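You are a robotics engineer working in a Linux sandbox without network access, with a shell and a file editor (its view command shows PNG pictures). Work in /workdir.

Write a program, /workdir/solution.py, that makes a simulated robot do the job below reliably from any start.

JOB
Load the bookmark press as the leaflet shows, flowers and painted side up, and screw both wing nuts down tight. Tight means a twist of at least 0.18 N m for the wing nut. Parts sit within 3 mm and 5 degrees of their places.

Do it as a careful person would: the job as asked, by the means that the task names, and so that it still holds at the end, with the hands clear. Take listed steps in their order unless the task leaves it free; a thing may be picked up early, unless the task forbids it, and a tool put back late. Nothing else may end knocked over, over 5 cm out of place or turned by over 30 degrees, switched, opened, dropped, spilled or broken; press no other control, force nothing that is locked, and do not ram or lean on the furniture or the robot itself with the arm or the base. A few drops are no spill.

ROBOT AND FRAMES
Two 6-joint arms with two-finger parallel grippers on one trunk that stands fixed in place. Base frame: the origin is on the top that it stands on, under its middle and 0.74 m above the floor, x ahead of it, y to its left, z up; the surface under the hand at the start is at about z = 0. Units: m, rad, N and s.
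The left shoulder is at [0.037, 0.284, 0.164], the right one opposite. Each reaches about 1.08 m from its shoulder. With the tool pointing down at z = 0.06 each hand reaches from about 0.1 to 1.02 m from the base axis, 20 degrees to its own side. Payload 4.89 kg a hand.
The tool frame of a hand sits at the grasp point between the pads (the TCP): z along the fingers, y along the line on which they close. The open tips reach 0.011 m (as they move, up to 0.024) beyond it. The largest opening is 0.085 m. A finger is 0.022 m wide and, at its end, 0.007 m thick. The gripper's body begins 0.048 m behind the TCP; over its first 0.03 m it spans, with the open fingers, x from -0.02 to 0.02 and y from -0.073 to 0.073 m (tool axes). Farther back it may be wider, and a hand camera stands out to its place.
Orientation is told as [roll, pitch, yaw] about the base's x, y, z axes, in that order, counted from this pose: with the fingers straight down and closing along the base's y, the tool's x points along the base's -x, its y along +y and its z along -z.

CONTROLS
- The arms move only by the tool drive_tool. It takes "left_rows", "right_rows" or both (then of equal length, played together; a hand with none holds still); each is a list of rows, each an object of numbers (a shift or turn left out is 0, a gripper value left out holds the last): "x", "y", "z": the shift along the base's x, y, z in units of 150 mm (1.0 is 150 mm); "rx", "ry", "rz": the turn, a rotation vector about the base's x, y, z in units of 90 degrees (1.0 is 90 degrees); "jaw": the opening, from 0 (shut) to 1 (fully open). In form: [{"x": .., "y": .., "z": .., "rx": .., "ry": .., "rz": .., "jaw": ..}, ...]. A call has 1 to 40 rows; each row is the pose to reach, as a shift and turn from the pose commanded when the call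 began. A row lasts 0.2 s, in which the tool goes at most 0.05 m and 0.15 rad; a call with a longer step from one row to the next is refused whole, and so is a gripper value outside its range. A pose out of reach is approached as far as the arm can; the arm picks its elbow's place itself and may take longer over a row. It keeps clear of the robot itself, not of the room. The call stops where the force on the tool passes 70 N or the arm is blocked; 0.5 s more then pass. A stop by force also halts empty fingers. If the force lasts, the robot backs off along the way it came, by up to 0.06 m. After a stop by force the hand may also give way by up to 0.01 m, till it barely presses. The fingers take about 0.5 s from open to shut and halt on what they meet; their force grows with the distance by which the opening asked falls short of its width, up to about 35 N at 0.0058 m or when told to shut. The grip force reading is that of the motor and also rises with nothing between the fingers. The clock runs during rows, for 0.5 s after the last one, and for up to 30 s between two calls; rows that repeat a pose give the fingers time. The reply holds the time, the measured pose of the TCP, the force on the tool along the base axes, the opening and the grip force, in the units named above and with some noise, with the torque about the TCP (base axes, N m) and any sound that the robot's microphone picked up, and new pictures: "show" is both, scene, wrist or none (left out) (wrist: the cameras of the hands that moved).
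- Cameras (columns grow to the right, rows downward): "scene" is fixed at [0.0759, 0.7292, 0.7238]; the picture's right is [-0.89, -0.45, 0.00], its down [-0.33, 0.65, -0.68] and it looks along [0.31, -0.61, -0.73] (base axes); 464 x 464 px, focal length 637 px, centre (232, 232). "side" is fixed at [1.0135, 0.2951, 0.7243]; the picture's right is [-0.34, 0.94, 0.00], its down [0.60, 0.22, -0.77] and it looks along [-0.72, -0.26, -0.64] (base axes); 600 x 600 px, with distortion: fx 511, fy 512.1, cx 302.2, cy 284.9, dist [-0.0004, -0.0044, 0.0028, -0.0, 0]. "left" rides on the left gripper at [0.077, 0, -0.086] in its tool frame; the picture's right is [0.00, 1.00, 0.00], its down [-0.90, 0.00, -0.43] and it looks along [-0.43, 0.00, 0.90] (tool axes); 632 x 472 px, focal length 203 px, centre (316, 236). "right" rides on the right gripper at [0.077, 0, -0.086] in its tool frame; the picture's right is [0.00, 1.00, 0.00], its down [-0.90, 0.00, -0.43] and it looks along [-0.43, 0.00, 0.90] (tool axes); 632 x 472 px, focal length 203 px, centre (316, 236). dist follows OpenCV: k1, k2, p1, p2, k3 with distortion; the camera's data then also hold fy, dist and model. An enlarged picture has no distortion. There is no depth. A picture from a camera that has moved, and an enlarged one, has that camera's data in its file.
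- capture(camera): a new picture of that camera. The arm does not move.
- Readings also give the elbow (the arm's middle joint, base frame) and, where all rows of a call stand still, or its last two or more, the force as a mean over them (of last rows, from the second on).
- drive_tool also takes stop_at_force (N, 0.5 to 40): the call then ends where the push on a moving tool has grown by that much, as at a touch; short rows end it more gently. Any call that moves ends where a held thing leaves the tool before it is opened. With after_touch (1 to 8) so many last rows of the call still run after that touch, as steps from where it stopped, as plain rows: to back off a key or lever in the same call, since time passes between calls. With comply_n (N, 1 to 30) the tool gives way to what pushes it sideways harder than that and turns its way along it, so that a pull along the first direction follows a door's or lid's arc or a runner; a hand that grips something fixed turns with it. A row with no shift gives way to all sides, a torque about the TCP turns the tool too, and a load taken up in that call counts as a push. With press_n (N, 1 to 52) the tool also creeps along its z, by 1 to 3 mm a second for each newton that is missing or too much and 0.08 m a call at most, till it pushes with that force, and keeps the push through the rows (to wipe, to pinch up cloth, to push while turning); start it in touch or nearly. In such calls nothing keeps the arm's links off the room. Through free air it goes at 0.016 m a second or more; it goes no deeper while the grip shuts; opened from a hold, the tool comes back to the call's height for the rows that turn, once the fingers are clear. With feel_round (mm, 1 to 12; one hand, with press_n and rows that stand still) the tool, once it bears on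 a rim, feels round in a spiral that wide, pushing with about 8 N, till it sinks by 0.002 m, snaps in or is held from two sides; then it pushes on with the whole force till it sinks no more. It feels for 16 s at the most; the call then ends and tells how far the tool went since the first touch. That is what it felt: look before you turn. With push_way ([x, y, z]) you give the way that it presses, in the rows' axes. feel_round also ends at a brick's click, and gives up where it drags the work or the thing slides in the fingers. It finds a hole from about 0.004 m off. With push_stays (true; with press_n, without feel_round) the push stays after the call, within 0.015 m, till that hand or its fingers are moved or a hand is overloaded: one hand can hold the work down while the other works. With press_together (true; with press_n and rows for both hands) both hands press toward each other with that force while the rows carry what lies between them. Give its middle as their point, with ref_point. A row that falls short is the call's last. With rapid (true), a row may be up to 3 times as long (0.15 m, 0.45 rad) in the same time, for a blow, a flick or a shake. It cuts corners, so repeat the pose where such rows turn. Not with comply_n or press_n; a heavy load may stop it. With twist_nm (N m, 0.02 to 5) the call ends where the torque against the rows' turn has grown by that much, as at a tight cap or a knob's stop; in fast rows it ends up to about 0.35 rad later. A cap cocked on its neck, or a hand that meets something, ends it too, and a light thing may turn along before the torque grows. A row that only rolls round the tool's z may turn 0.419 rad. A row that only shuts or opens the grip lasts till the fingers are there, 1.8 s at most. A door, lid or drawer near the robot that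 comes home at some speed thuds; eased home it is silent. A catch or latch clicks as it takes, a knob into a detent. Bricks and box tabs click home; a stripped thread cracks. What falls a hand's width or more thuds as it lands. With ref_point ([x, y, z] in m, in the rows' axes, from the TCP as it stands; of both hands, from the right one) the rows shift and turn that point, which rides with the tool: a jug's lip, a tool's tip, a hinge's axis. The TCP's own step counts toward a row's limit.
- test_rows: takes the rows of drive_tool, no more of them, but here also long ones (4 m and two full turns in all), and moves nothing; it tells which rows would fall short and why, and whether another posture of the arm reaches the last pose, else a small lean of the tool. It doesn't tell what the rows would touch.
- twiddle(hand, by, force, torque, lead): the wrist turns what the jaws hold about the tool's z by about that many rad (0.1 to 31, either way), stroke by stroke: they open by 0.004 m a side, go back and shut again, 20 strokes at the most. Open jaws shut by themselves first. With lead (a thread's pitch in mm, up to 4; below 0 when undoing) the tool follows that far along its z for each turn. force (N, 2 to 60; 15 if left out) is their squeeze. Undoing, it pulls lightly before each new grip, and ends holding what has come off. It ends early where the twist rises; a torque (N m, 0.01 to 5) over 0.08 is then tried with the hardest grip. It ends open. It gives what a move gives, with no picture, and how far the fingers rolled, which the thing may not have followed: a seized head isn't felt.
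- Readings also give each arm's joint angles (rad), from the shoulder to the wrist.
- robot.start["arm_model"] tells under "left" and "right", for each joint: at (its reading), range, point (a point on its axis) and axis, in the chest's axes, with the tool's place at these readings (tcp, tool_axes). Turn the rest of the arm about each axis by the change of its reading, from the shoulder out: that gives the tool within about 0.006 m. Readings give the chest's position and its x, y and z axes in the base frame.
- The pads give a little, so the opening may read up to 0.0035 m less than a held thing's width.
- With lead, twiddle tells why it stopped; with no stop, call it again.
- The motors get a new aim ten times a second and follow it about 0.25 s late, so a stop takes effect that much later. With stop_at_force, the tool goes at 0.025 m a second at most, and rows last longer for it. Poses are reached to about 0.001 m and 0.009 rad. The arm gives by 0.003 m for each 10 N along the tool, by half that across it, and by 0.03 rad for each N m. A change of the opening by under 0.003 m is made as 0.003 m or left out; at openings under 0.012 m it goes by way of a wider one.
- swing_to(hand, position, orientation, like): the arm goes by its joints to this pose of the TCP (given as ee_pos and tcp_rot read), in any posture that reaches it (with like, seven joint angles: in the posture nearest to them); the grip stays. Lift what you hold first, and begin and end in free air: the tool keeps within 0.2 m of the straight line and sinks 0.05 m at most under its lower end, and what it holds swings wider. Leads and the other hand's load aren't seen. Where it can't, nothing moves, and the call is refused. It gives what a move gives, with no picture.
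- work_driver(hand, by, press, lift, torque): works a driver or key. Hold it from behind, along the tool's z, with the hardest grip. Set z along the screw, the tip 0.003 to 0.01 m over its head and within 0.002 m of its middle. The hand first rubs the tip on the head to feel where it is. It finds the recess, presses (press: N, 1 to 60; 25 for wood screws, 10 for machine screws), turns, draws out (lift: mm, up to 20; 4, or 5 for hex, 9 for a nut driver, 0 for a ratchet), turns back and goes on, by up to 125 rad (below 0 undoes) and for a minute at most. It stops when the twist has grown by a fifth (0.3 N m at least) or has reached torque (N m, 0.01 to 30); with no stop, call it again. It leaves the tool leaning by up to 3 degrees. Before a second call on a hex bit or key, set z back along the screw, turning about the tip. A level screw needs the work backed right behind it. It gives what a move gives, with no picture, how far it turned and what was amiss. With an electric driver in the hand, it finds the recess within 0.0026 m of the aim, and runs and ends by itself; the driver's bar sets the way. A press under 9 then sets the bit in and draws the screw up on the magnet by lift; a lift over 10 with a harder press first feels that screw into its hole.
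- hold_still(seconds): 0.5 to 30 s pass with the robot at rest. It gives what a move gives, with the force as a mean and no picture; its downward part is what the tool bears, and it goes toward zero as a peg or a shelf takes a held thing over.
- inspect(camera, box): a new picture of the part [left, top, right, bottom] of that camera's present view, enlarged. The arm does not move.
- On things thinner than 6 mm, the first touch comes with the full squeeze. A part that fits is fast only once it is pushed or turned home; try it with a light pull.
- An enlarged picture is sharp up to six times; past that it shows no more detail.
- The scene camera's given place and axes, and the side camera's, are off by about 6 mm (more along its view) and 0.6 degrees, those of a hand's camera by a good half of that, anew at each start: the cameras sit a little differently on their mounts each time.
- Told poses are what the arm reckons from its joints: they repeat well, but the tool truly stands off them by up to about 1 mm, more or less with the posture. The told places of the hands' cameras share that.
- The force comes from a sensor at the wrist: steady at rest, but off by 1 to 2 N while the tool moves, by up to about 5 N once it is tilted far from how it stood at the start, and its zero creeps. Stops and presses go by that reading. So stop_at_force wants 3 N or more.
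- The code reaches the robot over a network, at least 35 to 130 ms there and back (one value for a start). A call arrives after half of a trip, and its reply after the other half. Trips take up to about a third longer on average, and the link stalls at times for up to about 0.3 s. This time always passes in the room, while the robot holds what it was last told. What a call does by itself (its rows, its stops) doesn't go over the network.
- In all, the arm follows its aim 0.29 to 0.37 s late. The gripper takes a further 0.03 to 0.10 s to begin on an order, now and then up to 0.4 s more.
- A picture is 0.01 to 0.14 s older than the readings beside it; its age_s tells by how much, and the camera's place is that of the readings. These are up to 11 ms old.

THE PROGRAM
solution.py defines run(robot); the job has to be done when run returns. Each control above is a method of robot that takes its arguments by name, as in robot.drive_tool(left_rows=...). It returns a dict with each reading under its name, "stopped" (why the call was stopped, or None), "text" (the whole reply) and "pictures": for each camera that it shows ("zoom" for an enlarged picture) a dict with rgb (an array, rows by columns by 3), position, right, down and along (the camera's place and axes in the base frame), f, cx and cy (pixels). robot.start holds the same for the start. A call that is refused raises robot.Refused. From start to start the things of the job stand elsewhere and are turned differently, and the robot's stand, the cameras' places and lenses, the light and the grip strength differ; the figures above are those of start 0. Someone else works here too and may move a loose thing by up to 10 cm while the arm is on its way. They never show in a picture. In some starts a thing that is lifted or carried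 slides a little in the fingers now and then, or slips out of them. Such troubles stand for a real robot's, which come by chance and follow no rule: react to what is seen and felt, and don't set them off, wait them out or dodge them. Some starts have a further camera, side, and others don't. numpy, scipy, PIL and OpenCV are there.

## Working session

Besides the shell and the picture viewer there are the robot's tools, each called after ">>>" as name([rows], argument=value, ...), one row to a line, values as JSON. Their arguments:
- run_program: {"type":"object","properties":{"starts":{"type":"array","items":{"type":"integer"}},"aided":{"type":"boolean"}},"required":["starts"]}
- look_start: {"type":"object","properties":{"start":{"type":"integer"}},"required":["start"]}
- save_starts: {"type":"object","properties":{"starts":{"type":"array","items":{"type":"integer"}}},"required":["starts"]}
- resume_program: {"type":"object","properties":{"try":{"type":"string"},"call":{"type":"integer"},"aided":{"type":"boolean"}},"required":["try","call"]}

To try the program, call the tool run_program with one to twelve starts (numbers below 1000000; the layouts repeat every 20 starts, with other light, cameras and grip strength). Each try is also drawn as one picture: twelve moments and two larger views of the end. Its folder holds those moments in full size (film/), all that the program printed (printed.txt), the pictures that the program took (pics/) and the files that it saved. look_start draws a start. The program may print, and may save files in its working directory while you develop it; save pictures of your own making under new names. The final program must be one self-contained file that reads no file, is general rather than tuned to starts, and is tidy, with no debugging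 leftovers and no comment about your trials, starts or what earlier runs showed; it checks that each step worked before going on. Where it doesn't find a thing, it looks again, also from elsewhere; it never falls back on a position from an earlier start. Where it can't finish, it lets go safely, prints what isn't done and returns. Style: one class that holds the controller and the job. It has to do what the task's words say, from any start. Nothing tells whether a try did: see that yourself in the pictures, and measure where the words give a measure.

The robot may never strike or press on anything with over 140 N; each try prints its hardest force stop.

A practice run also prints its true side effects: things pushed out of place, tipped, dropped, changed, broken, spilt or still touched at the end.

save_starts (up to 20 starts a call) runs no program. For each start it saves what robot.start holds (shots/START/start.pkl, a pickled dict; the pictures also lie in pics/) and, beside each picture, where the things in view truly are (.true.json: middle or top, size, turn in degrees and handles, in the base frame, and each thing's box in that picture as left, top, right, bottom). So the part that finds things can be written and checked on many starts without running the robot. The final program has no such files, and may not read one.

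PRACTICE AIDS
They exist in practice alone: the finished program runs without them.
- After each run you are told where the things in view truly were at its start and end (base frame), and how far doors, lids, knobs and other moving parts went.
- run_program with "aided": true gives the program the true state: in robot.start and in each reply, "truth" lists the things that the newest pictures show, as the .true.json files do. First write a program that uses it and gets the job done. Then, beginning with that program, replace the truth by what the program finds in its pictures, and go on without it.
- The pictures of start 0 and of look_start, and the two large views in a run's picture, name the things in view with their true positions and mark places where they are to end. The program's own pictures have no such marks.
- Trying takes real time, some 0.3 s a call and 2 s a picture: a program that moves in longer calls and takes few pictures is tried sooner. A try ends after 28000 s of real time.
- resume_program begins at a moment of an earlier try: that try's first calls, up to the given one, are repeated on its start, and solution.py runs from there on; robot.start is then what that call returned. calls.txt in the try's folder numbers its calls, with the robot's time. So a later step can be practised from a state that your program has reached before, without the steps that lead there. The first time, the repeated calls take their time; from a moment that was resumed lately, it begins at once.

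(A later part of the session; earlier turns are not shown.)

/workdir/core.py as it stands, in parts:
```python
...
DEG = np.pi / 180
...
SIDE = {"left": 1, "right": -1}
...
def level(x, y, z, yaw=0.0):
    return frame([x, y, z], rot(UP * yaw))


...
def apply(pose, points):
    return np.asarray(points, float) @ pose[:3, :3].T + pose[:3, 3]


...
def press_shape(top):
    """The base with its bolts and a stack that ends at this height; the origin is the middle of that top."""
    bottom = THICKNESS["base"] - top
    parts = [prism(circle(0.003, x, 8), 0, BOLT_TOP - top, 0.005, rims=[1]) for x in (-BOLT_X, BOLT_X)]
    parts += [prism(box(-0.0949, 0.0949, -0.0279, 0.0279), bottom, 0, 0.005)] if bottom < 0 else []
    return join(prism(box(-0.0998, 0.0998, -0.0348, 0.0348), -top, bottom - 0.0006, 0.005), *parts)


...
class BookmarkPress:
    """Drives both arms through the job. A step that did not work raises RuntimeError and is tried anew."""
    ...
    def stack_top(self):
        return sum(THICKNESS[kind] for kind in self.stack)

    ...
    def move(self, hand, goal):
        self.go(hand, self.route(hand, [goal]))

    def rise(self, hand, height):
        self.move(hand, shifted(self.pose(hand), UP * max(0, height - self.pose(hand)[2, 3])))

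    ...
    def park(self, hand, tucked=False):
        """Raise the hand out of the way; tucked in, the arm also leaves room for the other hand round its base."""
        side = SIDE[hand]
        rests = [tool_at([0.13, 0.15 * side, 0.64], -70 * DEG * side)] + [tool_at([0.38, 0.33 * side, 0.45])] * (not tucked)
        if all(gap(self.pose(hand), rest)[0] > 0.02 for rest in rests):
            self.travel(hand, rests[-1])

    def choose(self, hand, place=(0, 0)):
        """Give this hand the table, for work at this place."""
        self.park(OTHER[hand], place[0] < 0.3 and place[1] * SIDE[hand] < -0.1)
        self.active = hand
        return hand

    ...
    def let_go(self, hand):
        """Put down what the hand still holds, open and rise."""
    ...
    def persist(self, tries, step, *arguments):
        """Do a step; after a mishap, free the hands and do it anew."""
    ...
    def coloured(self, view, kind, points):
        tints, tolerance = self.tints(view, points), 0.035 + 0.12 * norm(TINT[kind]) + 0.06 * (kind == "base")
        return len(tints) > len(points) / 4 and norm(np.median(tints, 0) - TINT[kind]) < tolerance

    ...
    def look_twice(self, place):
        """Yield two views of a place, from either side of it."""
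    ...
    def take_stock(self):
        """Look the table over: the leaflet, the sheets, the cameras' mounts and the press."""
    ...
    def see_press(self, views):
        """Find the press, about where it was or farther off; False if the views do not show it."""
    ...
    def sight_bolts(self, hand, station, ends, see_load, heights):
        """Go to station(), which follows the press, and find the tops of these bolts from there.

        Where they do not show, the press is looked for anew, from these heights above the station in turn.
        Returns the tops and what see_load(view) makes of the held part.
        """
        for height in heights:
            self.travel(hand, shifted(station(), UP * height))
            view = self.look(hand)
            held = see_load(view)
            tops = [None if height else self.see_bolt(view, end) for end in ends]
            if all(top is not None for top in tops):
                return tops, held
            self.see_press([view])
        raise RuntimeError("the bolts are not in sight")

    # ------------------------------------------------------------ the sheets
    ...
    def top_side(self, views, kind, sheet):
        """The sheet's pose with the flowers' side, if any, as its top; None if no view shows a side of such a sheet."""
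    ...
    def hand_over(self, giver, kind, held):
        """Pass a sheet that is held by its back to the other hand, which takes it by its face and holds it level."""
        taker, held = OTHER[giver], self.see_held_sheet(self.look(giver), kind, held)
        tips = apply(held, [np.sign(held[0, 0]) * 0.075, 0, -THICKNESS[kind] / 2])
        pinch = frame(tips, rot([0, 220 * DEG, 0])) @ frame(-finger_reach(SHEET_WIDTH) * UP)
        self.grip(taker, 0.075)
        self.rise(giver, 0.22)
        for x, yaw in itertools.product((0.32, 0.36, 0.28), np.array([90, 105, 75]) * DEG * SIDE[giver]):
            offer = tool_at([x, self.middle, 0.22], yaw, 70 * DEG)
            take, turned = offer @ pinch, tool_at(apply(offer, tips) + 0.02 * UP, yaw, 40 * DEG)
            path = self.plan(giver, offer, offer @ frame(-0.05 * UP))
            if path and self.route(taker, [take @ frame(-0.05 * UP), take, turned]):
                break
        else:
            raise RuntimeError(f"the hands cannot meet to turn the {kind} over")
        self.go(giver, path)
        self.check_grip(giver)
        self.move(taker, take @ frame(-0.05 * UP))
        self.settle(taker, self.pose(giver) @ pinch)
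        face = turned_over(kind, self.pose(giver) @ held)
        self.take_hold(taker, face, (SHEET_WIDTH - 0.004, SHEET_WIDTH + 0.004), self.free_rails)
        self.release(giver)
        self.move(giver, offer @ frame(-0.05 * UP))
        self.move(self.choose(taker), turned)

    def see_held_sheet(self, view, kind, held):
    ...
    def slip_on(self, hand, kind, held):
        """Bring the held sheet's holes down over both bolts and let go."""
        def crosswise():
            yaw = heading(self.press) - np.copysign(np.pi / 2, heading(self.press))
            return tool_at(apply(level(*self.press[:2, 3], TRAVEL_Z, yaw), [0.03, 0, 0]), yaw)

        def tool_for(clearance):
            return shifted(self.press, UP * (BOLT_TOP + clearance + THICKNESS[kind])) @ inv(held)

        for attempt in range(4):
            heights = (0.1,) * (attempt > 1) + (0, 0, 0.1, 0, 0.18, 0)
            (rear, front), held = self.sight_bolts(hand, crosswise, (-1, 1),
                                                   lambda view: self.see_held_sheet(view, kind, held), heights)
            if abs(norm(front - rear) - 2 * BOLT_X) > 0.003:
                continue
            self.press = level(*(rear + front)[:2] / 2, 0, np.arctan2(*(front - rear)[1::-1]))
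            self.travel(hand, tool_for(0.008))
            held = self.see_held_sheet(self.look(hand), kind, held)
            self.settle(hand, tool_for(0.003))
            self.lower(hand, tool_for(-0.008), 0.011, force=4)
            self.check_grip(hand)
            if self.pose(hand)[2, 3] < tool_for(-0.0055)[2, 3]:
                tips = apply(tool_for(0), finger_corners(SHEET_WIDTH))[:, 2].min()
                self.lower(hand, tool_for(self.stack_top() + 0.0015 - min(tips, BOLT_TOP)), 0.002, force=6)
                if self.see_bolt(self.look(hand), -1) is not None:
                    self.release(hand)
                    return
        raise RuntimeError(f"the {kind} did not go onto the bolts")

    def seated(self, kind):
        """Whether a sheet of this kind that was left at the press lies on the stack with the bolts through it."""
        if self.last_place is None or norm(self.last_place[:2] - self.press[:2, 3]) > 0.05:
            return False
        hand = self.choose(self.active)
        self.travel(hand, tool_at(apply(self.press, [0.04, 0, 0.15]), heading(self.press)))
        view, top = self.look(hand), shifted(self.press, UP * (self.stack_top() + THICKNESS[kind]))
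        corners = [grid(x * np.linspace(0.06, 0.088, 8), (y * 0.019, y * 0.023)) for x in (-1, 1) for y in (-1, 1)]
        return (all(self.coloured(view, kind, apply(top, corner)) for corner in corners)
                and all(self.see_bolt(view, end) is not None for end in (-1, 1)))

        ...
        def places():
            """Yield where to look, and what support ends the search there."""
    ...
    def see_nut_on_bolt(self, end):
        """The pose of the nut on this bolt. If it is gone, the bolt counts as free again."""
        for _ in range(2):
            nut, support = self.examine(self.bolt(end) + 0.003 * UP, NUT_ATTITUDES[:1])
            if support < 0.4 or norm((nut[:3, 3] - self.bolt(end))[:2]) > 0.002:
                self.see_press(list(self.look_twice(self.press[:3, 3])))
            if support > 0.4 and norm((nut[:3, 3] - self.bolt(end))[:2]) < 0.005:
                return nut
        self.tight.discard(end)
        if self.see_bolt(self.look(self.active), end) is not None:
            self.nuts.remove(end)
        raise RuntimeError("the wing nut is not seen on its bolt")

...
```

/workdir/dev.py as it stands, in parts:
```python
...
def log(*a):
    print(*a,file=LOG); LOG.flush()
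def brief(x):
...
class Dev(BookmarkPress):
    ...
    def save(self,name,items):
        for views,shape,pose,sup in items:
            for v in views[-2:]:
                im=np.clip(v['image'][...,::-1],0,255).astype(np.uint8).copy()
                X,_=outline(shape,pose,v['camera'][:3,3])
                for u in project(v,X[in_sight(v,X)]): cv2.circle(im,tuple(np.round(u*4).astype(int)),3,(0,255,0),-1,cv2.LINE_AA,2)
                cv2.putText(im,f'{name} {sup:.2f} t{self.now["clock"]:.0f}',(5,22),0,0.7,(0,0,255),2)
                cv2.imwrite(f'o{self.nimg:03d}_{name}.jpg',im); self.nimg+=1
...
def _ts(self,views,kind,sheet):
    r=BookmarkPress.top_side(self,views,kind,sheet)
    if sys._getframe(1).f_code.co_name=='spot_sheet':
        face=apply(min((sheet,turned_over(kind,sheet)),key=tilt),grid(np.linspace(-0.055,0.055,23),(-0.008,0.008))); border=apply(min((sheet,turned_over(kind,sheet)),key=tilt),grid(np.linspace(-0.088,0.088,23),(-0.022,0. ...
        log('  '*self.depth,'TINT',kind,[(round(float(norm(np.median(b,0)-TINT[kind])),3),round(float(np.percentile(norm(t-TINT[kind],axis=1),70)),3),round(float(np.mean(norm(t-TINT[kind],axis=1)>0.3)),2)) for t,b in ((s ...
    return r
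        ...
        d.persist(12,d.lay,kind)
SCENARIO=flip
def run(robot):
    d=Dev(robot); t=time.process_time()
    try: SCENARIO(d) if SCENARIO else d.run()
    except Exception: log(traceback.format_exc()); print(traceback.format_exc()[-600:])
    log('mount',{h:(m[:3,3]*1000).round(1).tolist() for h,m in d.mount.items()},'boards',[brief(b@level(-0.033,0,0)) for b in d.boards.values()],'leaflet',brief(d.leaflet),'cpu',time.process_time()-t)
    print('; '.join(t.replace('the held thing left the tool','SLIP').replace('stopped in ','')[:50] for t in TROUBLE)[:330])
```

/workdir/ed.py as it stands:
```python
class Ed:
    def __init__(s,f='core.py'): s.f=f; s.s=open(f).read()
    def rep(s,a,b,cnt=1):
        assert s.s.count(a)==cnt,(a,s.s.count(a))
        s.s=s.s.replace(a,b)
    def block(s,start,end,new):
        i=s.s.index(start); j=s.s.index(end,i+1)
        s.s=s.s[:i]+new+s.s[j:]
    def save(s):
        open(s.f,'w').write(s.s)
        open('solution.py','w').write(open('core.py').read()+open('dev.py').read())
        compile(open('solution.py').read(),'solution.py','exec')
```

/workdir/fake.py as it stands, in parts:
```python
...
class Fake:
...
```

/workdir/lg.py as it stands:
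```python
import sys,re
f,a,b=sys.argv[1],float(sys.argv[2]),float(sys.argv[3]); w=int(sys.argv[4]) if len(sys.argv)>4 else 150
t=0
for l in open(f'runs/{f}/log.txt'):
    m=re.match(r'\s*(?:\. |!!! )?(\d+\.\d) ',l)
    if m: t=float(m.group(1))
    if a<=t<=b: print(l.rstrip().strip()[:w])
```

```bash
cd /workdir && grep -v "^ *\. \|TRUTH\|find_slabs\|-> " runs/042_start104/log.txt | cut -c1-130 | grep -v "HOLD\|spot \|find_sheet" | head -120
```

```text
 2.5 take_stock
   TINT pansy blotter [(0.011, 0.825, 0.65), (0.011, 0.876, 0.72)]
 82.0 take_sheet pansy blotter [373.1 -317.9 24.0 h-3.6 t0.0]
 99.9 hand_over right pansy blotter [7.8 0.2 11.4 h179.9 t179.9]
 131.9 put_back left
   TINT daisy blotter [(0.037, 0.898, 0.74), (0.005, 0.838, 0.76)]
 158.0 take_sheet daisy blotter [387.6 418.1 24.0 h-0.0 t0.0]
 175.3 hand_over left daisy blotter [7.0 -0.1 11.4 h-179.8 t179.8]
 208.4 put_back right
   TINT painted board [(0.033, 0.744, 0.7), (0.125, 0.741, 0.7)]
 238.2 take_sheet painted board [383.8 -150.3 31.0 h-3.5 t0.0]
 !!! 262.7 take_sheet the painted board is no longer where it was
 264.8 lay card
     TINT card [(0.016, 0.021, 0.0), (0.012, 0.019, 0.0)]
   272.6 take_sheet card [378.4 -234.0 23.0 h-3.6 t0.0]
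   290.5 slip_on right card [8.4 0.1 13.0 h180.0 t179.5]
   !!! 306.7 slip_on the bolts are not in sight
 308.8 put_back right
 320.6 lay card
     TINT card [(0.012, 0.019, 0.0), (0.008, 0.019, 0.0)]
   328.3 take_sheet card [378.5 -233.9 23.0 h-3.6 t0.0]
   346.6 slip_on right card [7.7 -0.1 12.3 h-180.0 t179.9]
   !!! 362.9 slip_on the bolts are not in sight
 365.0 put_back right
 376.4 lay card
     TINT card [(0.01, 0.02, 0.0), (0.014, 0.022, 0.0)]
   384.1 take_sheet card [379.3 -234.2 23.0 h-4.0 t0.0]
   402.1 slip_on right card [8.1 -0.0 13.0 h-179.7 t179.7]
   !!! 418.3 slip_on the bolts are not in sight
 420.3 put_back right
 !!! 422.3 put_back stopped in row 7 (right hand): the held thing left the tool; the commanded pose is now the measured one
 424.6 lay card
     TINT card [(0.012, 0.023, 0.0), (0.013, 0.025, 0.0)]
   432.3 take_sheet card [386.1 -63.4 22.6 h9.9 t14.0]
   452.1 slip_on right card [7.3 0.4 12.6 h179.7 t179.8]
   !!! 464.5 slip_on stopped in row 7 (right hand): the held thing left the tool; the commanded pose is now the measured one
 467.8 lay card
     TINT card [(0.02, 0.022, 0.0), (0.02, 0.022, 0.0)]
   483.2 take_sheet card [422.9 98.6 21.4 h53.7 t10.5]
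   499.7 slip_on left card [7.8 -0.1 15.4 h179.8 t179.9]
   !!! 510.9 slip_on stopped in row 4 (left hand): the held thing left the tool; the commanded pose is now the measured one
 514.2 lay card
     TINT card [(0.014, 0.019, 0.0), (0.013, 0.019, 0.0)]
   524.5 take_sheet card [413.0 75.1 23.0 h35.4 t0.0]
   540.7 slip_on left card [7.9 0.1 16.6 h-179.8 t179.8]
   !!! 555.0 slip_on the bolts are not in sight
 555.0 put_back left
 568.7 lay card
     TINT card [(0.01, 0.019, 0.0), (0.013, 0.021, 0.0)]
   581.2 take_sheet card [379.4 -234.4 23.0 h-3.2 t0.0]
   598.9 slip_on right card [7.8 -0.1 13.9 h-179.7 t179.7]
   !!! 614.9 slip_on the bolts are not in sight
 616.8 put_back right
 628.6 lay card
     TINT card [(0.012, 0.02, 0.0), (0.011, 0.022, 0.0)]
   636.4 take_sheet card [378.9 -233.7 23.0 h-3.5 t0.0]
   654.1 slip_on right card [8.7 -0.6 13.4 h180.0 t179.9]
   !!! 670.2 slip_on the bolts are not in sight
 672.2 put_back right
 684.1 lay card
     TINT card [(0.012, 0.021, 0.0), (0.012, 0.023, 0.0)]
   691.8 take_sheet card [377.4 -233.8 23.0 h-3.5 t0.0]
   709.7 slip_on right card [7.9 -0.2 13.2 h-180.0 t179.8]
   !!! 717.3 slip_on stopped in row 5 (right hand): the held thing left the tool; the commanded pose is now the measured one
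 720.7 lay card
     TINT card [(0.012, 0.021, 0.0), (0.011, 0.018, 0.0)]
   736.1 take_sheet card [379.4 110.6 23.0 h34.0 t0.0]
   773.4 slip_on left card [7.6 -0.4 16.4 h-179.9 t179.9]
   !!! 779.4 slip_on stopped in row 5 (left hand): the held thing left the tool; the commanded pose is now the measured one
 782.8 lay card
     TINT card [(0.011, 0.28, 0.0), (0.008, 0.017, 0.0)]
   793.1 take_sheet card [343.9 127.2 23.0 h43.9 t0.0]
   824.3 slip_on left card [27.9 -0.3 16.6 h-0.1 t179.5]
   !!! 846.8 slip_on stopped in row 7 (left hand): the held thing left the tool; the commanded pose is now the measured one
 850.2 lay card
     TINT card [(0.014, 0.019, 0.0), (0.013, 0.02, 0.0)]
   861.7 take_sheet card [371.1 90.4 23.0 h-80.3 t0.0]
   880.7 slip_on left card [8.4 -0.5 16.7 h179.7 t179.7]
 902.6 lay pansy blotter
     TINT pansy blotter [(0.011, 0.016, 0.0), (0.013, 0.013, 0.0)]
   944.2 take_sheet pansy blotter [239.5 193.6 18.3 h-73.3 t8.2]
   982.8 hand_over left pansy blotter [7.8 0.3 12.7 h-179.9 t179.8]
 !!! 1016.8 lay the pansy blotter has to be taken anew, face up
 1017.9 put_back right
 1031.8 lay pansy blotter
     TINT pansy blotter [(0.01, 0.817, 0.65), (0.011, 0.883, 0.72)]
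   1040.6 take_sheet pansy blotter [372.6 -317.0 24.0 h-3.5 t0.0]
   1058.3 slip_on right pansy blotter [8.2 -0.0 12.5 h-179.8 t179.8]
 1079.2 lay card
     TINT card [(0.014, 0.018, 0.0), (0.014, 0.019, 0.0)]
   1091.2 take_sheet card [387.5 334.4 23.0 h-0.0 t0.0]
   1109.1 slip_on left card [7.8 -0.3 12.9 h179.7 t179.5]
 1128.7 lay daisy blotter
     TINT daisy blotter [(0.01, 0.014, 0.0), (0.01, 0.014, 0.0)]
   1160.9 take_sheet daisy blotter [318.8 -76.6 28.0 h90.1 t13.5]
   1199.9 hand_over right daisy blotter [8.1 -0.2 12.1 h-179.9 t179.7]
 !!! 1234.5 lay the daisy blotter has to be taken anew, face up
 1234.5 put_back left
 1249.4 lay daisy blotter
     TINT daisy blotter [(0.006, 0.919, 0.74), (0.003, 0.823, 0.74)]
   1258.1 take_sheet daisy blotter [388.0 417.2 24.0 h-0.2 t0.0]
   1275.4 slip_on left daisy blotter [8.2 -0.1 11.2 h179.5 t179.8]
   !!! 1278.1 slip_on stopped in row 10 (left hand): the held thing left the tool; the commanded pose is now the measured one
 1281.3 lay daisy blotter
     TINT daisy blotter [(0.003, 0.899, 0.74), (0.01, 0.877, 0.74)]
   1291.6 take_sheet daisy blotter [380.6 110.0 37.9 h39.5 t0.2]
   !!! 1307.6 take_sheet stopped in row 3 (left hand): the held thing left the tool; the commanded pose is now the measured one
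 1310.9 lay daisy blotter
     TINT daisy blotter [(0.003, 0.885, 0.74), (0.004, 0.894, 0.74)]
   1321.2 take_sheet daisy blotter [381.2 110.3 38.1 h40.8 t0.4]
   1337.9 slip_on left daisy blotter [8.0 -0.3 14.3 h-180.0 t179.5]
   !!! 1341.3 slip_on stopped in row 6 (left hand): the held thing left the tool; the commanded pose is now the measured one
 1344.7 lay daisy blotter
     TINT daisy blotter [(0.005, 0.843, 0.74), (0.006, 0.92, 0.74)]
   1354.2 take_sheet daisy blotter [384.5 89.0 38.0 h10.6 t0.2]
   1371.1 slip_on left daisy blotter [7.5 -0.1 14.1 h179.9 t179.6]
 1390.4 lay card
     TINT card [(0.014, 0.018, 0.0), (0.014, 0.018, 0.0)]
   1398.0 take_sheet card [387.3 250.8 23.0 h0.2 t0.0]
   1415.3 slip_on left card [7.4 0.5 12.5 h-179.9 t179.9]
```

```bash
cd /workdir && python3 lg.py 042_start104 128 158 230 | head -30; echo; python3 lg.py 042_start16 130 156 230 | head -20;  python3 lg.py 042_start16 209 232 230 | head -20; python3 lg.py 042_start16 305 330 230 | head -20; head -c 1500 runs/042_start104/tests.txt
```

```text
131.9 put_back left
. 140.8 {'stop_at_force': 3}  [0.3193, 0.0926, 0.1542] -1.579 F [-0.2, -0.6, 2.2] Mz 0.02 w 0.056 []
. 146.0 {'stop_at_force': 3} row 23 (left hand): F by as muc [0.3199, 0.0926, 0.0717] -1.58 F [-0.6, -0.4, 2.0] Mz -0.03 w 0.056 []
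149.6 find_sheet daisy blotter
TRUTH pansy blotter (0.322, 0.18, 0.057) 87.0 160
-> find_slabs daisy blotter (([387.5 418.1 24.7 h-0.0 t0.3] 0.7859)) [0.85, 0.79, 0.79, 0.74]
TINT daisy blotter [(0.037, 0.898, 0.74), (0.005, 0.838, 0.76)]
spot [387.6 418.1 24.0 h-0.0 t0.0] 0.79
-> find_sheet  [387.6 418.1 24.0 h-0.0 t0.0]
158.0 take_sheet daisy blotter [387.6 418.1 24.0 h-0.0 t0.0]
-> find_slabs daisy blotter (([387.6 418.4 24.2 h0.0 t0.1] 0.8849)) [0.88]

133.3 put_back left
. 142.2 {'stop_at_force': 3}  [0.3208, 0.1446, 0.1546] -1.574 F [-1.0, -2.6, 0.4] Mz -0.07 w 0.0559 []
. 148.9 {'stop_at_force': 3} row 31 (left hand): F by as muc [0.3208, 0.1441, 0.0421] -1.574 F [-0.5, -2.4, 1.1] Mz -0.07 w 0.0559 []
152.5 find_sheet daisy blotter
TRUTH pansy blotter (0.321, 0.231, 0.025) 90.0 179
-> find_slabs daisy blotter (([317.9 466.2 23.8 h-4.3 t0.7] 0.7059)) [0.83, 0.71, 0.71, 0.62]
TINT daisy blotter [(0.012, 0.974, 0.74), (0.013, 0.815, 0.72)]
spot [317.9 466.2 24.0 h-4.3 t0.0] 0.71
-> find_sheet  [317.9 466.2 24.0 h-4.3 t0.0]
211.5 put_back right
. 220.4 {'stop_at_force': 3}  [0.3192, 0.059, 0.1543] 1.577 F [-1.5, 1.5, 0.6] Mz 0.12 w 0.0559 []
. 225.6 {'stop_at_force': 3} row 23 (right hand): F by as mu [0.3194, 0.0585, 0.0705] 1.576 F [-2.3, 0.9, 1.3] Mz 0.12 w 0.0559 []
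229.2 find_sheet painted board
TRUTH bookmark press base (0.299, 0.11, 0.031) 146.0 0
TRUTH pansy blotter (0.322, 0.231, 0.025) 91.0 179
TRUTH daisy blotter (0.32, -0.028, 0.031) -90.0 175
-> find_slabs painted board (([285.2 -99.8 31.1 h13.4 t0.4] 0.6359)) [0.69, 0.64, 0.64, 0.51]
TINT painted board [(0.022, 0.755, 0.83), (0.007, 0.751, 0.83)]
spot [285.2 -99.8 31.0 h13.4 t0.0] 0.64
-> find_sheet  [285.2 -99.8 31.0 h13.4 t0.0]
309.5 put_back left
. 320.3 {'stop_at_force': 3} row 22 (left hand): F by as muc [0.3701, -0.0793, 0.0453] 0.259 F [-0.9, 1.2, 1.3] Mz 0.12 w 0.0559 []
323.9 lay card
323.9 find_sheet card
TRUTH daisy blotter (0.306, -0.043, 0.019) -90.0 173
TRUTH painted press board (0.285, -0.1, 0.028) 14.0 177
-> find_slabs card (([304.8 -181.5 23.4 h13.5 t0.5] 0.701)) [0.74, 0.73, 0.7, 0.7]
TINT card [(0.017, 0.025, 0.0), (0.017, 0.026, 0.0)]
spot [304.7 -181.6 23.0 h13.5 t0.0] 0.7
-> find_sheet  [304.7 -181.6 23.0 h13.5 t0.0]
TEST 131.9 left hand would fall short: row 20, 21, 22, 23, 24, 25 (row 20: the arm would meet the other arm; short by 0.019 m and 0.07 rad; no clear posture reaches the last pose from here; it does with the tool turned by [-0.401, 0.017, -0.332] rad about the base axes)
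TEST 208.4 right hand would fall short: row 19, 20, 21, 22, 23, 24, 25 (row 19: the arm would meet the other arm; short by 0.013 m and 0.052 rad; no clear posture reaches the last pose from here; it does with the tool turned by [0.0, 0.524, 0.017] rad about the base axes)
TEST 208.4 right hand would fall short: row 22, 23, 24, 25, 26, 27 (row 22: the arm would meet the other arm; short by 0.017 m and 0.087 rad; no clear posture reaches the last pose from here; it does with the tool turned by [0.0, 0.524, 0.017] rad about the base axes)
```

```bash
cd /workdir && grep -v "^ *\. \|find_slabs\|-> \|HOLD\|find_sheet\|TINT" runs/042_start16/log.txt | cut -c1-130 | awk '/ lay pansy/{p=1} p' | head -90; python3 lg.py 042_start104 238 264 200
```

```text
 794.0 lay pansy blotter
     spot None 0.0
     spot [321.6 230.9 23.7 h90.6 t177.3] 0.75
   832.6 take_sheet pansy blotter [321.4 230.8 28.7 h90.6 t2.7]
   871.7 hand_over left pansy blotter [7.7 -0.4 12.3 h179.9 t179.7]
       TRUTH corrugated card (0.298, 0.111, 0.025) -34.0 6
       TRUTH daisy blotter (0.305, -0.041, 0.021) -89.0 177
 !!! 902.0 lay the pansy blotter has to be taken anew, face up
 903.0 put_back right
 916.4 lay pansy blotter
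       TRUTH pansy blotter (0.325, -0.264, 0.022) -166.0 0
     spot [325.4 -263.6 24.0 h13.6 t0.0] 0.82
   924.9 take_sheet pansy blotter [325.4 -263.6 24.0 h13.6 t0.0]
   943.1 slip_on right pansy blotter [8.5 0.1 12.2 h179.8 t179.5]
       TRUTH pansy blotter (0.298, 0.11, 0.074) 145.0 1
       TRUTH pansy blotter (0.297, 0.11, 0.031) 146.0 0
       TRUTH corrugated card (0.298, 0.111, 0.025) -35.0 5
       TRUTH daisy blotter (0.305, -0.041, 0.021) -89.0 178
       TRUTH painted press board (0.284, -0.099, 0.028) 15.0 178
       TRUTH pansy blotter (0.298, 0.11, 0.029) 145.0 6
       TRUTH corrugated card (0.298, 0.111, 0.025) -35.0 6
 964.4 lay card
     spot [304.9 299.4 23.0 h-4.3 t0.0] 0.52
   976.5 take_sheet card [304.9 299.4 23.0 h-4.3 t0.0]
   1012.8 slip_on left card [8.1 -0.0 13.2 h179.9 t179.8]
       TRUTH corrugated card (0.298, 0.11, 0.073) -35.0 0
       TRUTH corrugated card (0.298, 0.11, 0.036) -35.0 0
       TRUTH pansy blotter (0.298, 0.11, 0.029) 145.0 4
       TRUTH corrugated card (0.299, 0.11, 0.025) -35.0 4
       TRUTH corrugated card (0.298, 0.11, 0.034) -35.0 6
       TRUTH pansy blotter (0.299, 0.11, 0.029) 145.0 6
       TRUTH corrugated card (0.299, 0.11, 0.025) -35.0 6
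 1032.9 lay daisy blotter
     spot None 0.0
     spot [305.0 -40.5 24.0 h-88.8 t0.0] 0.73
   1067.0 take_sheet daisy blotter [305.0 -40.5 24.0 h-88.8 t0.0]
   1105.6 slip_on left daisy blotter [8.7 0.2 11.7 h-0.2 t179.6]
       TRUTH corrugated card (0.298, 0.109, 0.031) -35.0 0
       TRUTH pansy blotter (0.298, 0.109, 0.027) 145.0 0
       TRUTH corrugated card (0.298, 0.109, 0.022) -35.0 0
   !!! 1129.4 slip_on the bolts are not in sight
 1129.4 put_back left
 1147.0 lay daisy blotter
       TRUTH daisy blotter (0.319, 0.467, 0.022) -4.0 180
       TRUTH painted press board (0.375, 0.439, 0.03) 100.0 180
     spot [318.8 466.0 24.0 h-3.9 t0.0] 0.52
   1156.5 take_sheet daisy blotter [318.8 466.0 24.0 h-3.9 t0.0]
       TRUTH painted press board (0.375, 0.439, 0.03) 99.0 180
     1210.0 draw_clear daisy blotter [318.7 466.3 24.0 h-3.9 t0.0]
   !!! 1223.7 take_sheet the fingers found no room beside the daisy blotter
 1227.1 lay daisy blotter
       TRUTH daisy blotter (0.319, 0.466, 0.022) -4.0 180
       TRUTH painted press board (0.384, 0.435, 0.03) 91.0 180
       TRUTH card rest board (0.279, 0.386, 0.01) -94.0 0
     spot None 0.0
     spot None 0.0
     spot None 0.0
     spot None 0.0
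 1329.3 lay daisy blotter
     spot None 0.0
     spot None 0.0
     spot None 0.0
     spot None 0.0
 1435.7 lay daisy blotter
     spot None 0.0
     spot None 0.0
     spot None 0.0
     spot None 0.0
 1540.0 lay daisy blotter
     spot None 0.0
     spot None 0.0
     spot None 0.0
     spot None 0.0
 1649.0 lay daisy blotter
     spot None 0.0
     spot None 0.0
     spot None 0.0
     spot None 0.0
 1755.7 lay daisy blotter
     spot None 0.0
     spot None 0.0
     spot None 0.0
     spot None 0.0
 1862.9 lay daisy blotter
     spot None 0.0
     spot None 0.0
     spot None 0.0
     spot None 0.0
 1972.9 lay daisy blotter
     spot None 0.0
238.2 take_sheet painted board [383.8 -150.3 31.0 h-3.5 t0.0]
!!! 262.7 take_sheet the painted board is no longer where it was
```

```bash
cd /workdir && cat > e1.py <<'EOF'
from ed import Ed
e=Ed()
e.rep('''        self.move(self.choose(taker), turned)
''','''        self.park(giver, tucked=True)
        self.move(self.choose(taker), turned)
''')
e.rep('''"""Whether a sheet of this kind that was left at the press lies on the stack with the bolts through it."""''',
      '''"""Whether a sheet of this kind that was left at the press lies face up on the stack with the bolts through it."""''')
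e.rep('''        return (all(self.coloured(view, kind, apply(top, corner)) for corner in corners)
''','''        face = self.top_side([view], kind, top)
        return (face is not None and face[2, 2] > 0 and all(self.coloured(view, kind, apply(top, c)) for c in corners)
''')
e.save()
e=Ed('dev.py')
e.rep("co_name=='spot_sheet':","co_name in('spot_sheet','seated'):")
e.rep("log('  '*self.depth,'TINT',kind,[(round(","log('  '*self.depth,'TINT',sys._getframe(1).f_code.co_name,kind,[(len(t),round(")
e.save()
EOF
python3 e1.py
```

```text
(no output)
```

>>> run_program(starts=[5,16], aided=true)

```text
start 5: the program ran to its end; ended at 993 s after 610 calls; force stops 0; side effects: none; picture: runs/043_start5/film.png
truly, at the start (base frame, m): bookmark press base middle [0.29, 0.061, 0.031], turned 159.0 degrees; corrugated card middle [0.371, 0.235, 0.021], turned 9.0 degrees; pansy blotter middle [0.375, -0.327, 0.022], turned 4.0 degrees; corrugated card middle [0.369, -0.243, 0.021], turned 4.0 degrees; daisy blotter middle [0.344, 0.401, 0.022], turned 9.0 degrees; corrugated card middle [0.358, 0.318, 0.021], turned 9.0 degrees; painted press board middle [0.362, -0.159, 0.025], turned 4.0 degrees; wing nut middle [0.384, 0.487, 0.007], turned 83.0 degrees; wing nut middle [0.219, -0.128, 0.011], turned 8.0 degrees; bookmark press leaflet middle [0.616, 0.008, 0.133], turned -91.0 degrees; blotter rest board middle [0.336, -0.246, 0.01], turned -86.0 degrees; card rest board middle [0.325, 0.313, 0.01], turned -81.0 degrees; bud vase middle [0.85, 0.0, 0.067], turned 0.0 degrees
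truly, at the end (base frame, m): bookmark press base middle [0.292, 0.061, 0.031], turned 160.0 degrees; corrugated card middle [0.291, 0.06, 0.04], turned -20.0 degrees; pansy blotter middle [0.292, 0.06, 0.026], turned -20.0 degrees; corrugated card middle [0.291, 0.06, 0.022], turned -20.0 degrees; daisy blotter middle [0.292, 0.06, 0.035], turned -20.0 degrees; corrugated card middle [0.291, 0.06, 0.031], turned -20.0 degrees; painted press board middle [0.292, 0.06, 0.048], turned -20.0 degrees; wing nut middle [0.384, 0.487, 0.007], turned 83.0 degrees; wing nut middle [0.219, -0.128, 0.011], turned 12.0 degrees; bookmark press leaflet middle [0.616, 0.008, 0.133], turned -91.0 degrees; card rest board middle [0.325, 0.313, 0.01], turned -81.0 degrees; blotter rest board middle [0.336, -0.246, 0.01], turned -86.0 degrees; lid rest board middle [0.555, 0.15, -0.164], turned -90.0 degrees
496 lay: the pansy blotter has to be taken anew, f; 725 lay: the daisy blotter has to be taken anew, f; 922 lay: the painted board has to be taken anew, f

start 16: the program ran to its end; ended at 1425 s after 1093 calls; force stops 0; side effects: none; picture: runs/043_start16/film.png
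truly, at the start (base frame, m): bookmark press base middle [0.294, 0.111, 0.031], turned 143.0 degrees; corrugated card middle [0.305, 0.299, 0.021], turned -4.0 degrees; pansy blotter middle [0.324, -0.263, 0.022], turned 14.0 degrees; corrugated card middle [0.305, -0.181, 0.021], turned 14.0 degrees; daisy blotter middle [0.318, 0.467, 0.022], turned -4.0 degrees; corrugated card middle [0.311, 0.383, 0.021], turned -4.0 degrees; painted press board middle [0.285, -0.1, 0.025], turned 14.0 degrees; wing nut middle [0.168, 0.342, 0.016], turned -74.0 degrees; wing nut middle [0.111, -0.112, 0.016], turned -52.0 degrees; brush washer plug middle [0.774, 0.25, 0.06], turned 90.0 degrees; bookmark press leaflet middle [0.567, 0.098, 0.133], turned -91.0 degrees; paint palette middle [0.85, 0.48, 0.006], turned 12.0 degrees; pencil sharpener crank middle [0.887, -0.16, 0.119], turned to -0.0 degrees (shut 0.0, open 360.0); blotter rest board middle [0.272, -0.189, 0.01], turned -76.0 degrees; pencil sharpener shavings tray middle [0.826, -0.16, 0.021], slid to 0.0 (shut 0.0, open 0.055); brush washer bowl middle [0.91, 0.252, 0.083], turned 90.0 degrees
truly, at the end (base frame, m): bookmark press base middle [0.299, 0.111, 0.031], turned 145.0 degrees; corrugated card middle [0.299, 0.11, 0.031], turned -35.0 degrees; pansy blotter middle [0.298, 0.111, 0.026], turned -35.0 degrees; corrugated card middle [0.299, 0.111, 0.022], turned -35.0 degrees; daisy blotter middle [0.299, 0.11, 0.035], turned -35.0 degrees; corrugated card middle [0.298, 0.111, 0.04], turned -35.0 degrees; painted press board middle [0.299, 0.111, 0.048], turned -34.0 degrees; wing nut middle [0.167, 0.344, 0.016], turned -75.0 degrees; wing nut middle [0.109, -0.11, 0.015], turned -52.0 degrees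; bookmark press leaflet middle [0.567, 0.098, 0.133], turned -91.0 degrees; blotter rest board middle [0.273, -0.189, 0.01], turned -76.0 degrees; card rest board middle [0.278, 0.386, 0.01], turned -94.0 degrees
truly, parts that move: pencil sharpener crank turns from 0 (shut) to 360 (open) degrees: -0 at the start, -0 to -0 on the way, -0 at the end; pencil sharpener shavings tray slides from 0 (shut) to 55 (open) mm: 0 at the start, 0 to 0 on the way, 0 at the end
368 slip_on: the card did not go onto the bolts; 421 slip_on: the card did not go onto the bolts; 472 slip_on: the card did not go onto the bolts; 524 slip_on: the card did not go onto the bolts; 576 slip_on: the card did not go onto the bolts; 629 slip_on: the card did not go onto the bolts; 797 lay: the pansy blotter has to be
```

```bash
cd /workdir && python3 lg.py 043_start16 128 158 200 | grep -v "TINT\|find_s\|spot"; python3 lg.py 043_start16 208 232 200 | grep -v "TINT\|find_s\|spot"; python3 lg.py 043_start16 352 368 200 | grep -v "see_held"; grep -h "TINT seated" runs/043_*/log.txt | cut -c1-100 | head -14; grep -h "TEST 1[23]\|TEST 2[01]" runs/043_start16/tests.txt | cut -c1-250 | head -5
```

```text
133.2 put_back left
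. 142.1 {'stop_at_force': 3}  [0.32, 0.1426, 0.1543] -1.569 F [-1.0, -2.1, 0.0] Mz -0.08 w 0.0559 []
. 148.8 {'stop_at_force': 3} row 31 (left hand): F by as muc [0.3205, 0.1422, 0.0423] -1.569 F [-0.1, -2.1, 1.4] Mz -0.06 w 0.0559 []
TRUTH pansy blotter (0.32, 0.23, 0.025) 90.0 179
211.5 put_back right
. 220.5 {'stop_at_force': 3}  [0.3192, 0.0592, 0.1555] 1.569 F [-1.7, 1.5, 0.2] Mz 0.14 w 0.0559 []
. 225.7 {'stop_at_force': 3} row 23 (right hand): F by as mu [0.3192, 0.0587, 0.071] 1.571 F [-1.8, 2.2, 0.5] Mz 0.13 w 0.0559 []
TRUTH bookmark press base (0.299, 0.111, 0.031) 145.0 0
TRUTH pansy blotter (0.321, 0.23, 0.025) 91.0 179
TRUTH daisy blotter (0.32, -0.027, 0.031) -91.0 175
354.8 slip_on right card [8.5 -0.3 13.9 h179.7 t179.8]
-> see_bolt  [0.235  0.1553 0.063 ] [0.61, 0.24]
-> see_bolt  [0.3589 0.0669 0.063 ] [0.5, 0.38, 0.36]
-> see_bolt  [0.2353 0.1553 0.063 ] [0.6, 0.22]
-> see_bolt  [0.3589 0.0667 0.063 ] [0.52, 0.45, 0.37]
-> see_press  False [] [294.9 111.0 0.0 h-36.7 t0.0]
-> see_bolt  [0.2351 0.1548 0.063 ] [0.62, 0.22]
-> see_bolt  [0.3568 0.0665 0.063 ] [0.52, 0.51, 0.35]
-> see_press  False [] [294.9 111.0 0.0 h-36.7 t0.0]
-> see_bolt  [0.235  0.1553 0.063 ] [0.61, 0.22]
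-> see_bolt  [0.359  0.0667 0.063 ] [0.5, 0.41, 0.37]
     TINT seated card [(46, 0.016, 0.026, 0.0)]
     TINT seated pansy blotter [(46, 0.023, 0.873, 0.76)]
     TINT seated card [(46, 0.008, 0.012, 0.0)]
     TINT seated daisy blotter [(46, 0.028, 0.948, 0.76)]
     TINT seated card [(46, 0.006, 0.014, 0.0)]
     TINT seated painted board [(46, 0.018, 0.918, 0.61)]
     TINT seated painted board [(46, 0.016, 0.899, 0.61)]
     TINT seated painted board [(46, 0.025, 0.956, 0.59)]
     TINT seated card [(46, 0.003, 0.016, 0.0)]
     TINT seated pansy blotter [(46, 0.01, 0.913, 0.7)]
     TINT seated card [(46, 0.014, 0.019, 0.0)]
     TINT seated daisy blotter [(46, 0.009, 0.952, 0.76)]
     TINT seated card [(46, 0.016, 0.02, 0.0)]
     TINT seated painted board [(46, 0.017, 0.925, 0.61)]
TEST 133.2 left hand would fall short: row 21, 22 (row 21: the arm would meet the other arm; short by 0.009 m and 0.0 rad; no clear posture reaches the last pose from here; it does with the tool turned by [-0.192, -0.035, -0.175] rad about the base a
TEST 133.2 left hand would fall short: row 25, 26 (row 25: the arm would meet the other arm; short by 0.009 m and 0.0 rad; no clear posture reaches the last pose from here; it does with the tool turned by [-0.192, -0.035, -0.175] rad about the base a
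TEST 211.5 right hand would fall short: row 15, 16, 17, 18, 19, 20, 21, 22, 23, 24 (row 15: the arm would meet the robot's body; short by 0.021 m and 0.07 rad; no clear posture reaches the last pose from here)
TEST 211.5 right hand would fall short: row 22, 23, 24, 25, 26, 27 (row 22: the arm would meet the robot's body; short by 0.036 m and 0.175 rad; no clear posture reaches the last pose from here)
TEST 1229.9 left hand would fall short: row 18 (row 18: the arm would meet the robot's body; short by 0.022 m and 0.0 rad; no clear posture reaches the last pose from here; it does with the tool turned by [0.262, 0.0, 0.0] rad about the base axes)
```

View /workdir/runs/043_start5/film.png

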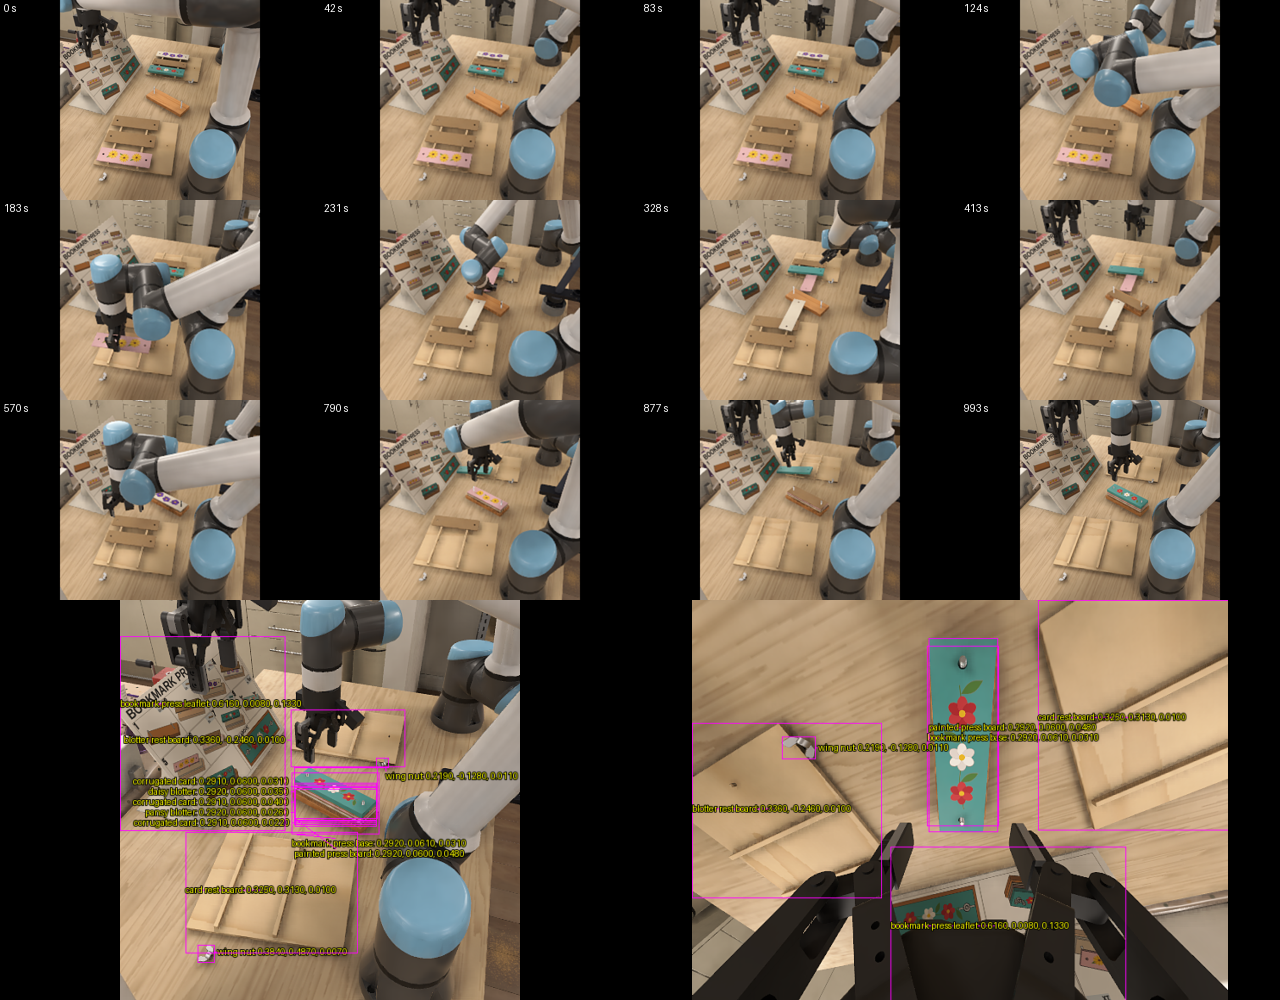

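```bash
cd /workdir && cat > e1.py <<'EOF'
from ed import Ed
e=Ed()
e.rep('''        raise RuntimeError("the bolts are not in sight")
''','''        self.recheck_press(hand)
        raise RuntimeError("the bolts are not in sight")

    def recheck_press(self, hand):
        """Look for the press with an empty hand, and keep in mind where the part in work was put."""
        self.let_go(hand)
        self.see_press(list(self.look_twice(self.press[:3, 3])))
''')
e.rep('''        raise RuntimeError(f"the {kind} did not go onto the bolts")''','''        self.recheck_press(hand)
        raise RuntimeError(f"the {kind} did not go onto the bolts")''')
e.rep('''"""Look for the press with an empty hand, and keep in mind where the part in work was put."""''','''"""Put down what the hand holds and look for the press with nothing in the camera's way."""''')
e.rep('''                self.see_press(list(self.look_twice(self.press[:3, 3])))
            if support > 0.4 and''','''                self.recheck_press(self.active)
            if support > 0.4 and''')
e.save()
e=Ed('dev.py')
e.rep("SCENARIO=flip","SCENARIO=None")
e.save()
EOF
python3 e1.py; grep -n "recheck_press" core.py
```

```text
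885:        self.recheck_press(hand)
888:    def recheck_press(self, hand):
1160:        self.recheck_press(hand)
1430:                self.recheck_press(self.active)
```

>>> run_program(starts=[215,235], aided=true)

```text
start 215: the program ran to its end; ended at 1477 s after 1081 calls; force stops 0; side effects: none; picture: runs/044_start215/film.png
truly, at the start (base frame, m): bookmark press base middle [0.273, 0.019, 0.031], turned 37.0 degrees; corrugated card middle [0.371, 0.247, 0.021], turned 2.0 degrees; pansy blotter middle [0.368, -0.319, 0.022], turned 4.0 degrees; corrugated card middle [0.362, -0.235, 0.021], turned 4.0 degrees; daisy blotter middle [0.365, 0.415, 0.022], turned 2.0 degrees; corrugated card middle [0.368, 0.331, 0.021], turned 2.0 degrees; painted press board middle [0.357, -0.152, 0.025], turned 4.0 degrees; wing nut middle [0.423, 0.473, 0.007], turned -22.0 degrees; wing nut middle [0.213, -0.34, 0.016], turned -10.0 degrees; bookmark press leaflet middle [0.597, 0.019, 0.133], turned -91.0 degrees; blotter rest board middle [0.329, -0.238, 0.01], turned -86.0 degrees; bud vase middle [0.85, 0.0, 0.067], turned 0.0 degrees; card rest board middle [0.335, 0.33, 0.01], turned -88.0 degrees
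truly, at the end (base frame, m): bookmark press base middle [0.273, 0.018, 0.031], turned 35.0 degrees; corrugated card middle [0.274, 0.018, 0.031], turned 34.0 degrees; pansy blotter middle [0.274, 0.018, 0.026], turned 34.0 degrees; corrugated card middle [0.274, 0.018, 0.022], turned 35.0 degrees; daisy blotter middle [0.274, 0.018, 0.035], turned 35.0 degrees; corrugated card middle [0.274, 0.018, 0.04], turned 35.0 degrees; painted press board middle [0.273, 0.018, 0.048], turned 35.0 degrees; wing nut middle [0.209, -0.027, 0.063], turned 131.0 degrees; wing nut middle [0.337, 0.063, 0.063], turned -52.0 degrees; card rest board middle [0.335, 0.33, 0.01], turned -88.0 degrees
The press is loaded and both wing nuts are tight.
138 slip_on: row 10 (right hand): SLIP; the comman; 327 slip_on: row 9 (left hand): SLIP; the commande; 371 take_sheet: the fingers found no room beside t; 403 slip_on: row 8 (left hand): SLIP; the commande; 440 slip_on: row 6 (left hand): SLIP; the commande; 515 take_sheet: row 4 (left hand): SLIP; the comma; 1003 set_down: row

start 235: the program ran to its end; ended at 1123 s after 816 calls; force stops 0; side effects: none; picture: runs/044_start235/film.png
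truly, at the start (base frame, m): bookmark press base middle [0.273, 0.019, 0.031], turned 37.0 degrees; corrugated card middle [0.371, 0.247, 0.021], turned 2.0 degrees; pansy blotter middle [0.368, -0.319, 0.022], turned 4.0 degrees; corrugated card middle [0.362, -0.235, 0.021], turned 4.0 degrees; daisy blotter middle [0.365, 0.415, 0.022], turned 2.0 degrees; corrugated card middle [0.368, 0.331, 0.021], turned 2.0 degrees; painted press board middle [0.357, -0.152, 0.025], turned 4.0 degrees; wing nut middle [0.423, 0.473, 0.007], turned -22.0 degrees; wing nut middle [0.213, -0.34, 0.016], turned -10.0 degrees; bookmark press leaflet middle [0.597, 0.019, 0.133], turned -91.0 degrees; card rest board middle [0.335, 0.33, 0.01], turned -88.0 degrees; pencil sharpener crank middle [0.937, -0.21, 0.119], turned to -0.0 degrees (shut 0.0, open 360.0); blotter rest board middle [0.329, -0.238, 0.01], turned -86.0 degrees
truly, at the end (base frame, m): bookmark press base middle [0.273, 0.019, 0.031], turned 37.0 degrees; corrugated card middle [0.272, 0.019, 0.031], turned 37.0 degrees; pansy blotter middle [0.272, 0.019, 0.026], turned 37.0 degrees; corrugated card middle [0.272, 0.019, 0.022], turned 37.0 degrees; daisy blotter middle [0.272, 0.019, 0.035], turned 37.0 degrees; corrugated card middle [0.273, 0.019, 0.04], turned 37.0 degrees; painted press board middle [0.273, 0.019, 0.048], turned 37.0 degrees; wing nut middle [0.21, -0.028, 0.063], turned -43.0 degrees; wing nut middle [0.336, 0.065, 0.063], turned -48.0 degrees; card rest board middle [0.335, 0.33, 0.01], turned -88.0 degrees
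truly, parts that move: pencil sharpener crank turns from 0 (shut) to 360 (open) degrees: -0 at the start, -0 to -0 on the way, -0 at the end
The press is loaded and both wing nuts are tight.
155 slip_on: row 9 (right hand): SLIP; the command
```

```bash
cd /workdir && python3 lg.py 041_start215 205 226 170 | grep -v "find_slabs\|see_held"; awk '{print}' runs/041_start215/calls.txt | grep -n "21[5-9]\.\|22[0-4]\." | cut -c1-110 | head -14; head -3 runs/041_start215/calls.txt | cut -c1-200
```

```text
208.3 slip_on right pansy blotter [7.9 0.3 12.2 h-179.7 t179.7]
-> see_bolt  [ 0.2107 -0.0275  0.063 ] [0.52, 0.52, 0.39]
-> see_bolt  [0.3344 0.0667 0.063 ] [0.63, 0.62, 0.58]
. 215.3 {} row 15 (right hand): the held thing left the tool [0.2793, 0.024, 0.0893] 0.658 F [0.5, 0.3, -0.1] Mz 0.02 w 0.0496 []
!!! 215.3 slip_on stopped in row 15 (right hand): the held thing left the tool; the commanded pose is now the measured one
218.7 lay pansy blotter
TRUTH pansy blotter (0.281, 0.006, 0.052) 31.0 90
220.2 find_sheet pansy blotter
147:147 215.3 s drive_tool
148:148 216.3 s drive_tool
149:149 217.6 s drive_tool
150:150 218.7 s drive_tool
151:151 218.7 s test_rows
152:152 220.2 s drive_tool
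153:153 220.3 s capture
154:154 221.5 s drive_tool
155:155 221.6 s test_rows
156:156 223.2 s drive_tool
157:157 223.3 s capture
158:158 223.4 s test_rows
1 1.3 s drive_tool
2 2.3 s drive_tool
3 2.4 s test_rows
```

>>> save_starts(starts=[215])

```text
shots/215: start.pkl, pics/000_scene.true.json, pics/000_right.true.json, pics/000_left.true.json, pics/000_side.true.json
```

```bash
cd /workdir && python3 - <<'EOF'
import pickle, numpy as np
from core import *
from fake import Fake
b=BookmarkPress(Fake(215))
s=b.robot.start
def tl(x): return {k:tl(v) for k,v in x.items()} if isinstance(x,dict) else np.asarray(x).tolist()
open('/tmp/embed.txt','w').write("ARM=%r\nMOUNT=%r\n"%(tl(s['arm_model']),{h:m.tolist() for h,m in b.mount.items()}))
EOF
cat > e1.py <<'EOF'
from ed import Ed
e=Ed('dev.py')
e.rep("SCENARIO=None\n",open('/tmp/embed.txt').read()+'''def edge(d):
    global CLOSE_VIEWS
    CLOSE_VIEWS=((0.36,0.2,0.13,-110),(0.36,0.2,0.13,110),(0.38,0.18,0.15,0))+CLOSE_VIEWS
    d.stack.append('card'); d.shapes['press']=press_shape(d.stack_top())
    d.press=level(0.273,0.019,0,37*DEG)
    for hand in SIDE: d.rise(hand,0.34)
    with contextlib.suppress(RuntimeError): d.take_stock()
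    log('press',brief(d.press),{k:[brief(p) for p in v] for k,v in d.places.items()})
    d.places['pansy blotter']=[]
    d.free_rails=[level(0.368,-0.319,0.024,4*DEG),level(0.362,-0.235,0.023,4*DEG)]
    d.last_place=np.array([0.279,0.024,0.07])
    d.persist(5,d.lay,'pansy blotter')
SCENARIO=edge
''')
e.rep('''    d=Dev(robot); t=''','''    if 'arm_model' not in robot.start or robot.start['clock']>1:
        robot.start['arm_model']=ARM; robot.start['pictures']={h:robot.capture(camera=h)['pictures'][h] for h in SIDE}
    d=Dev(robot); t=''')
e.save()
EOF
cp dev.py dev_plain.py; python3 e1.py
```

```text
(no output)
```

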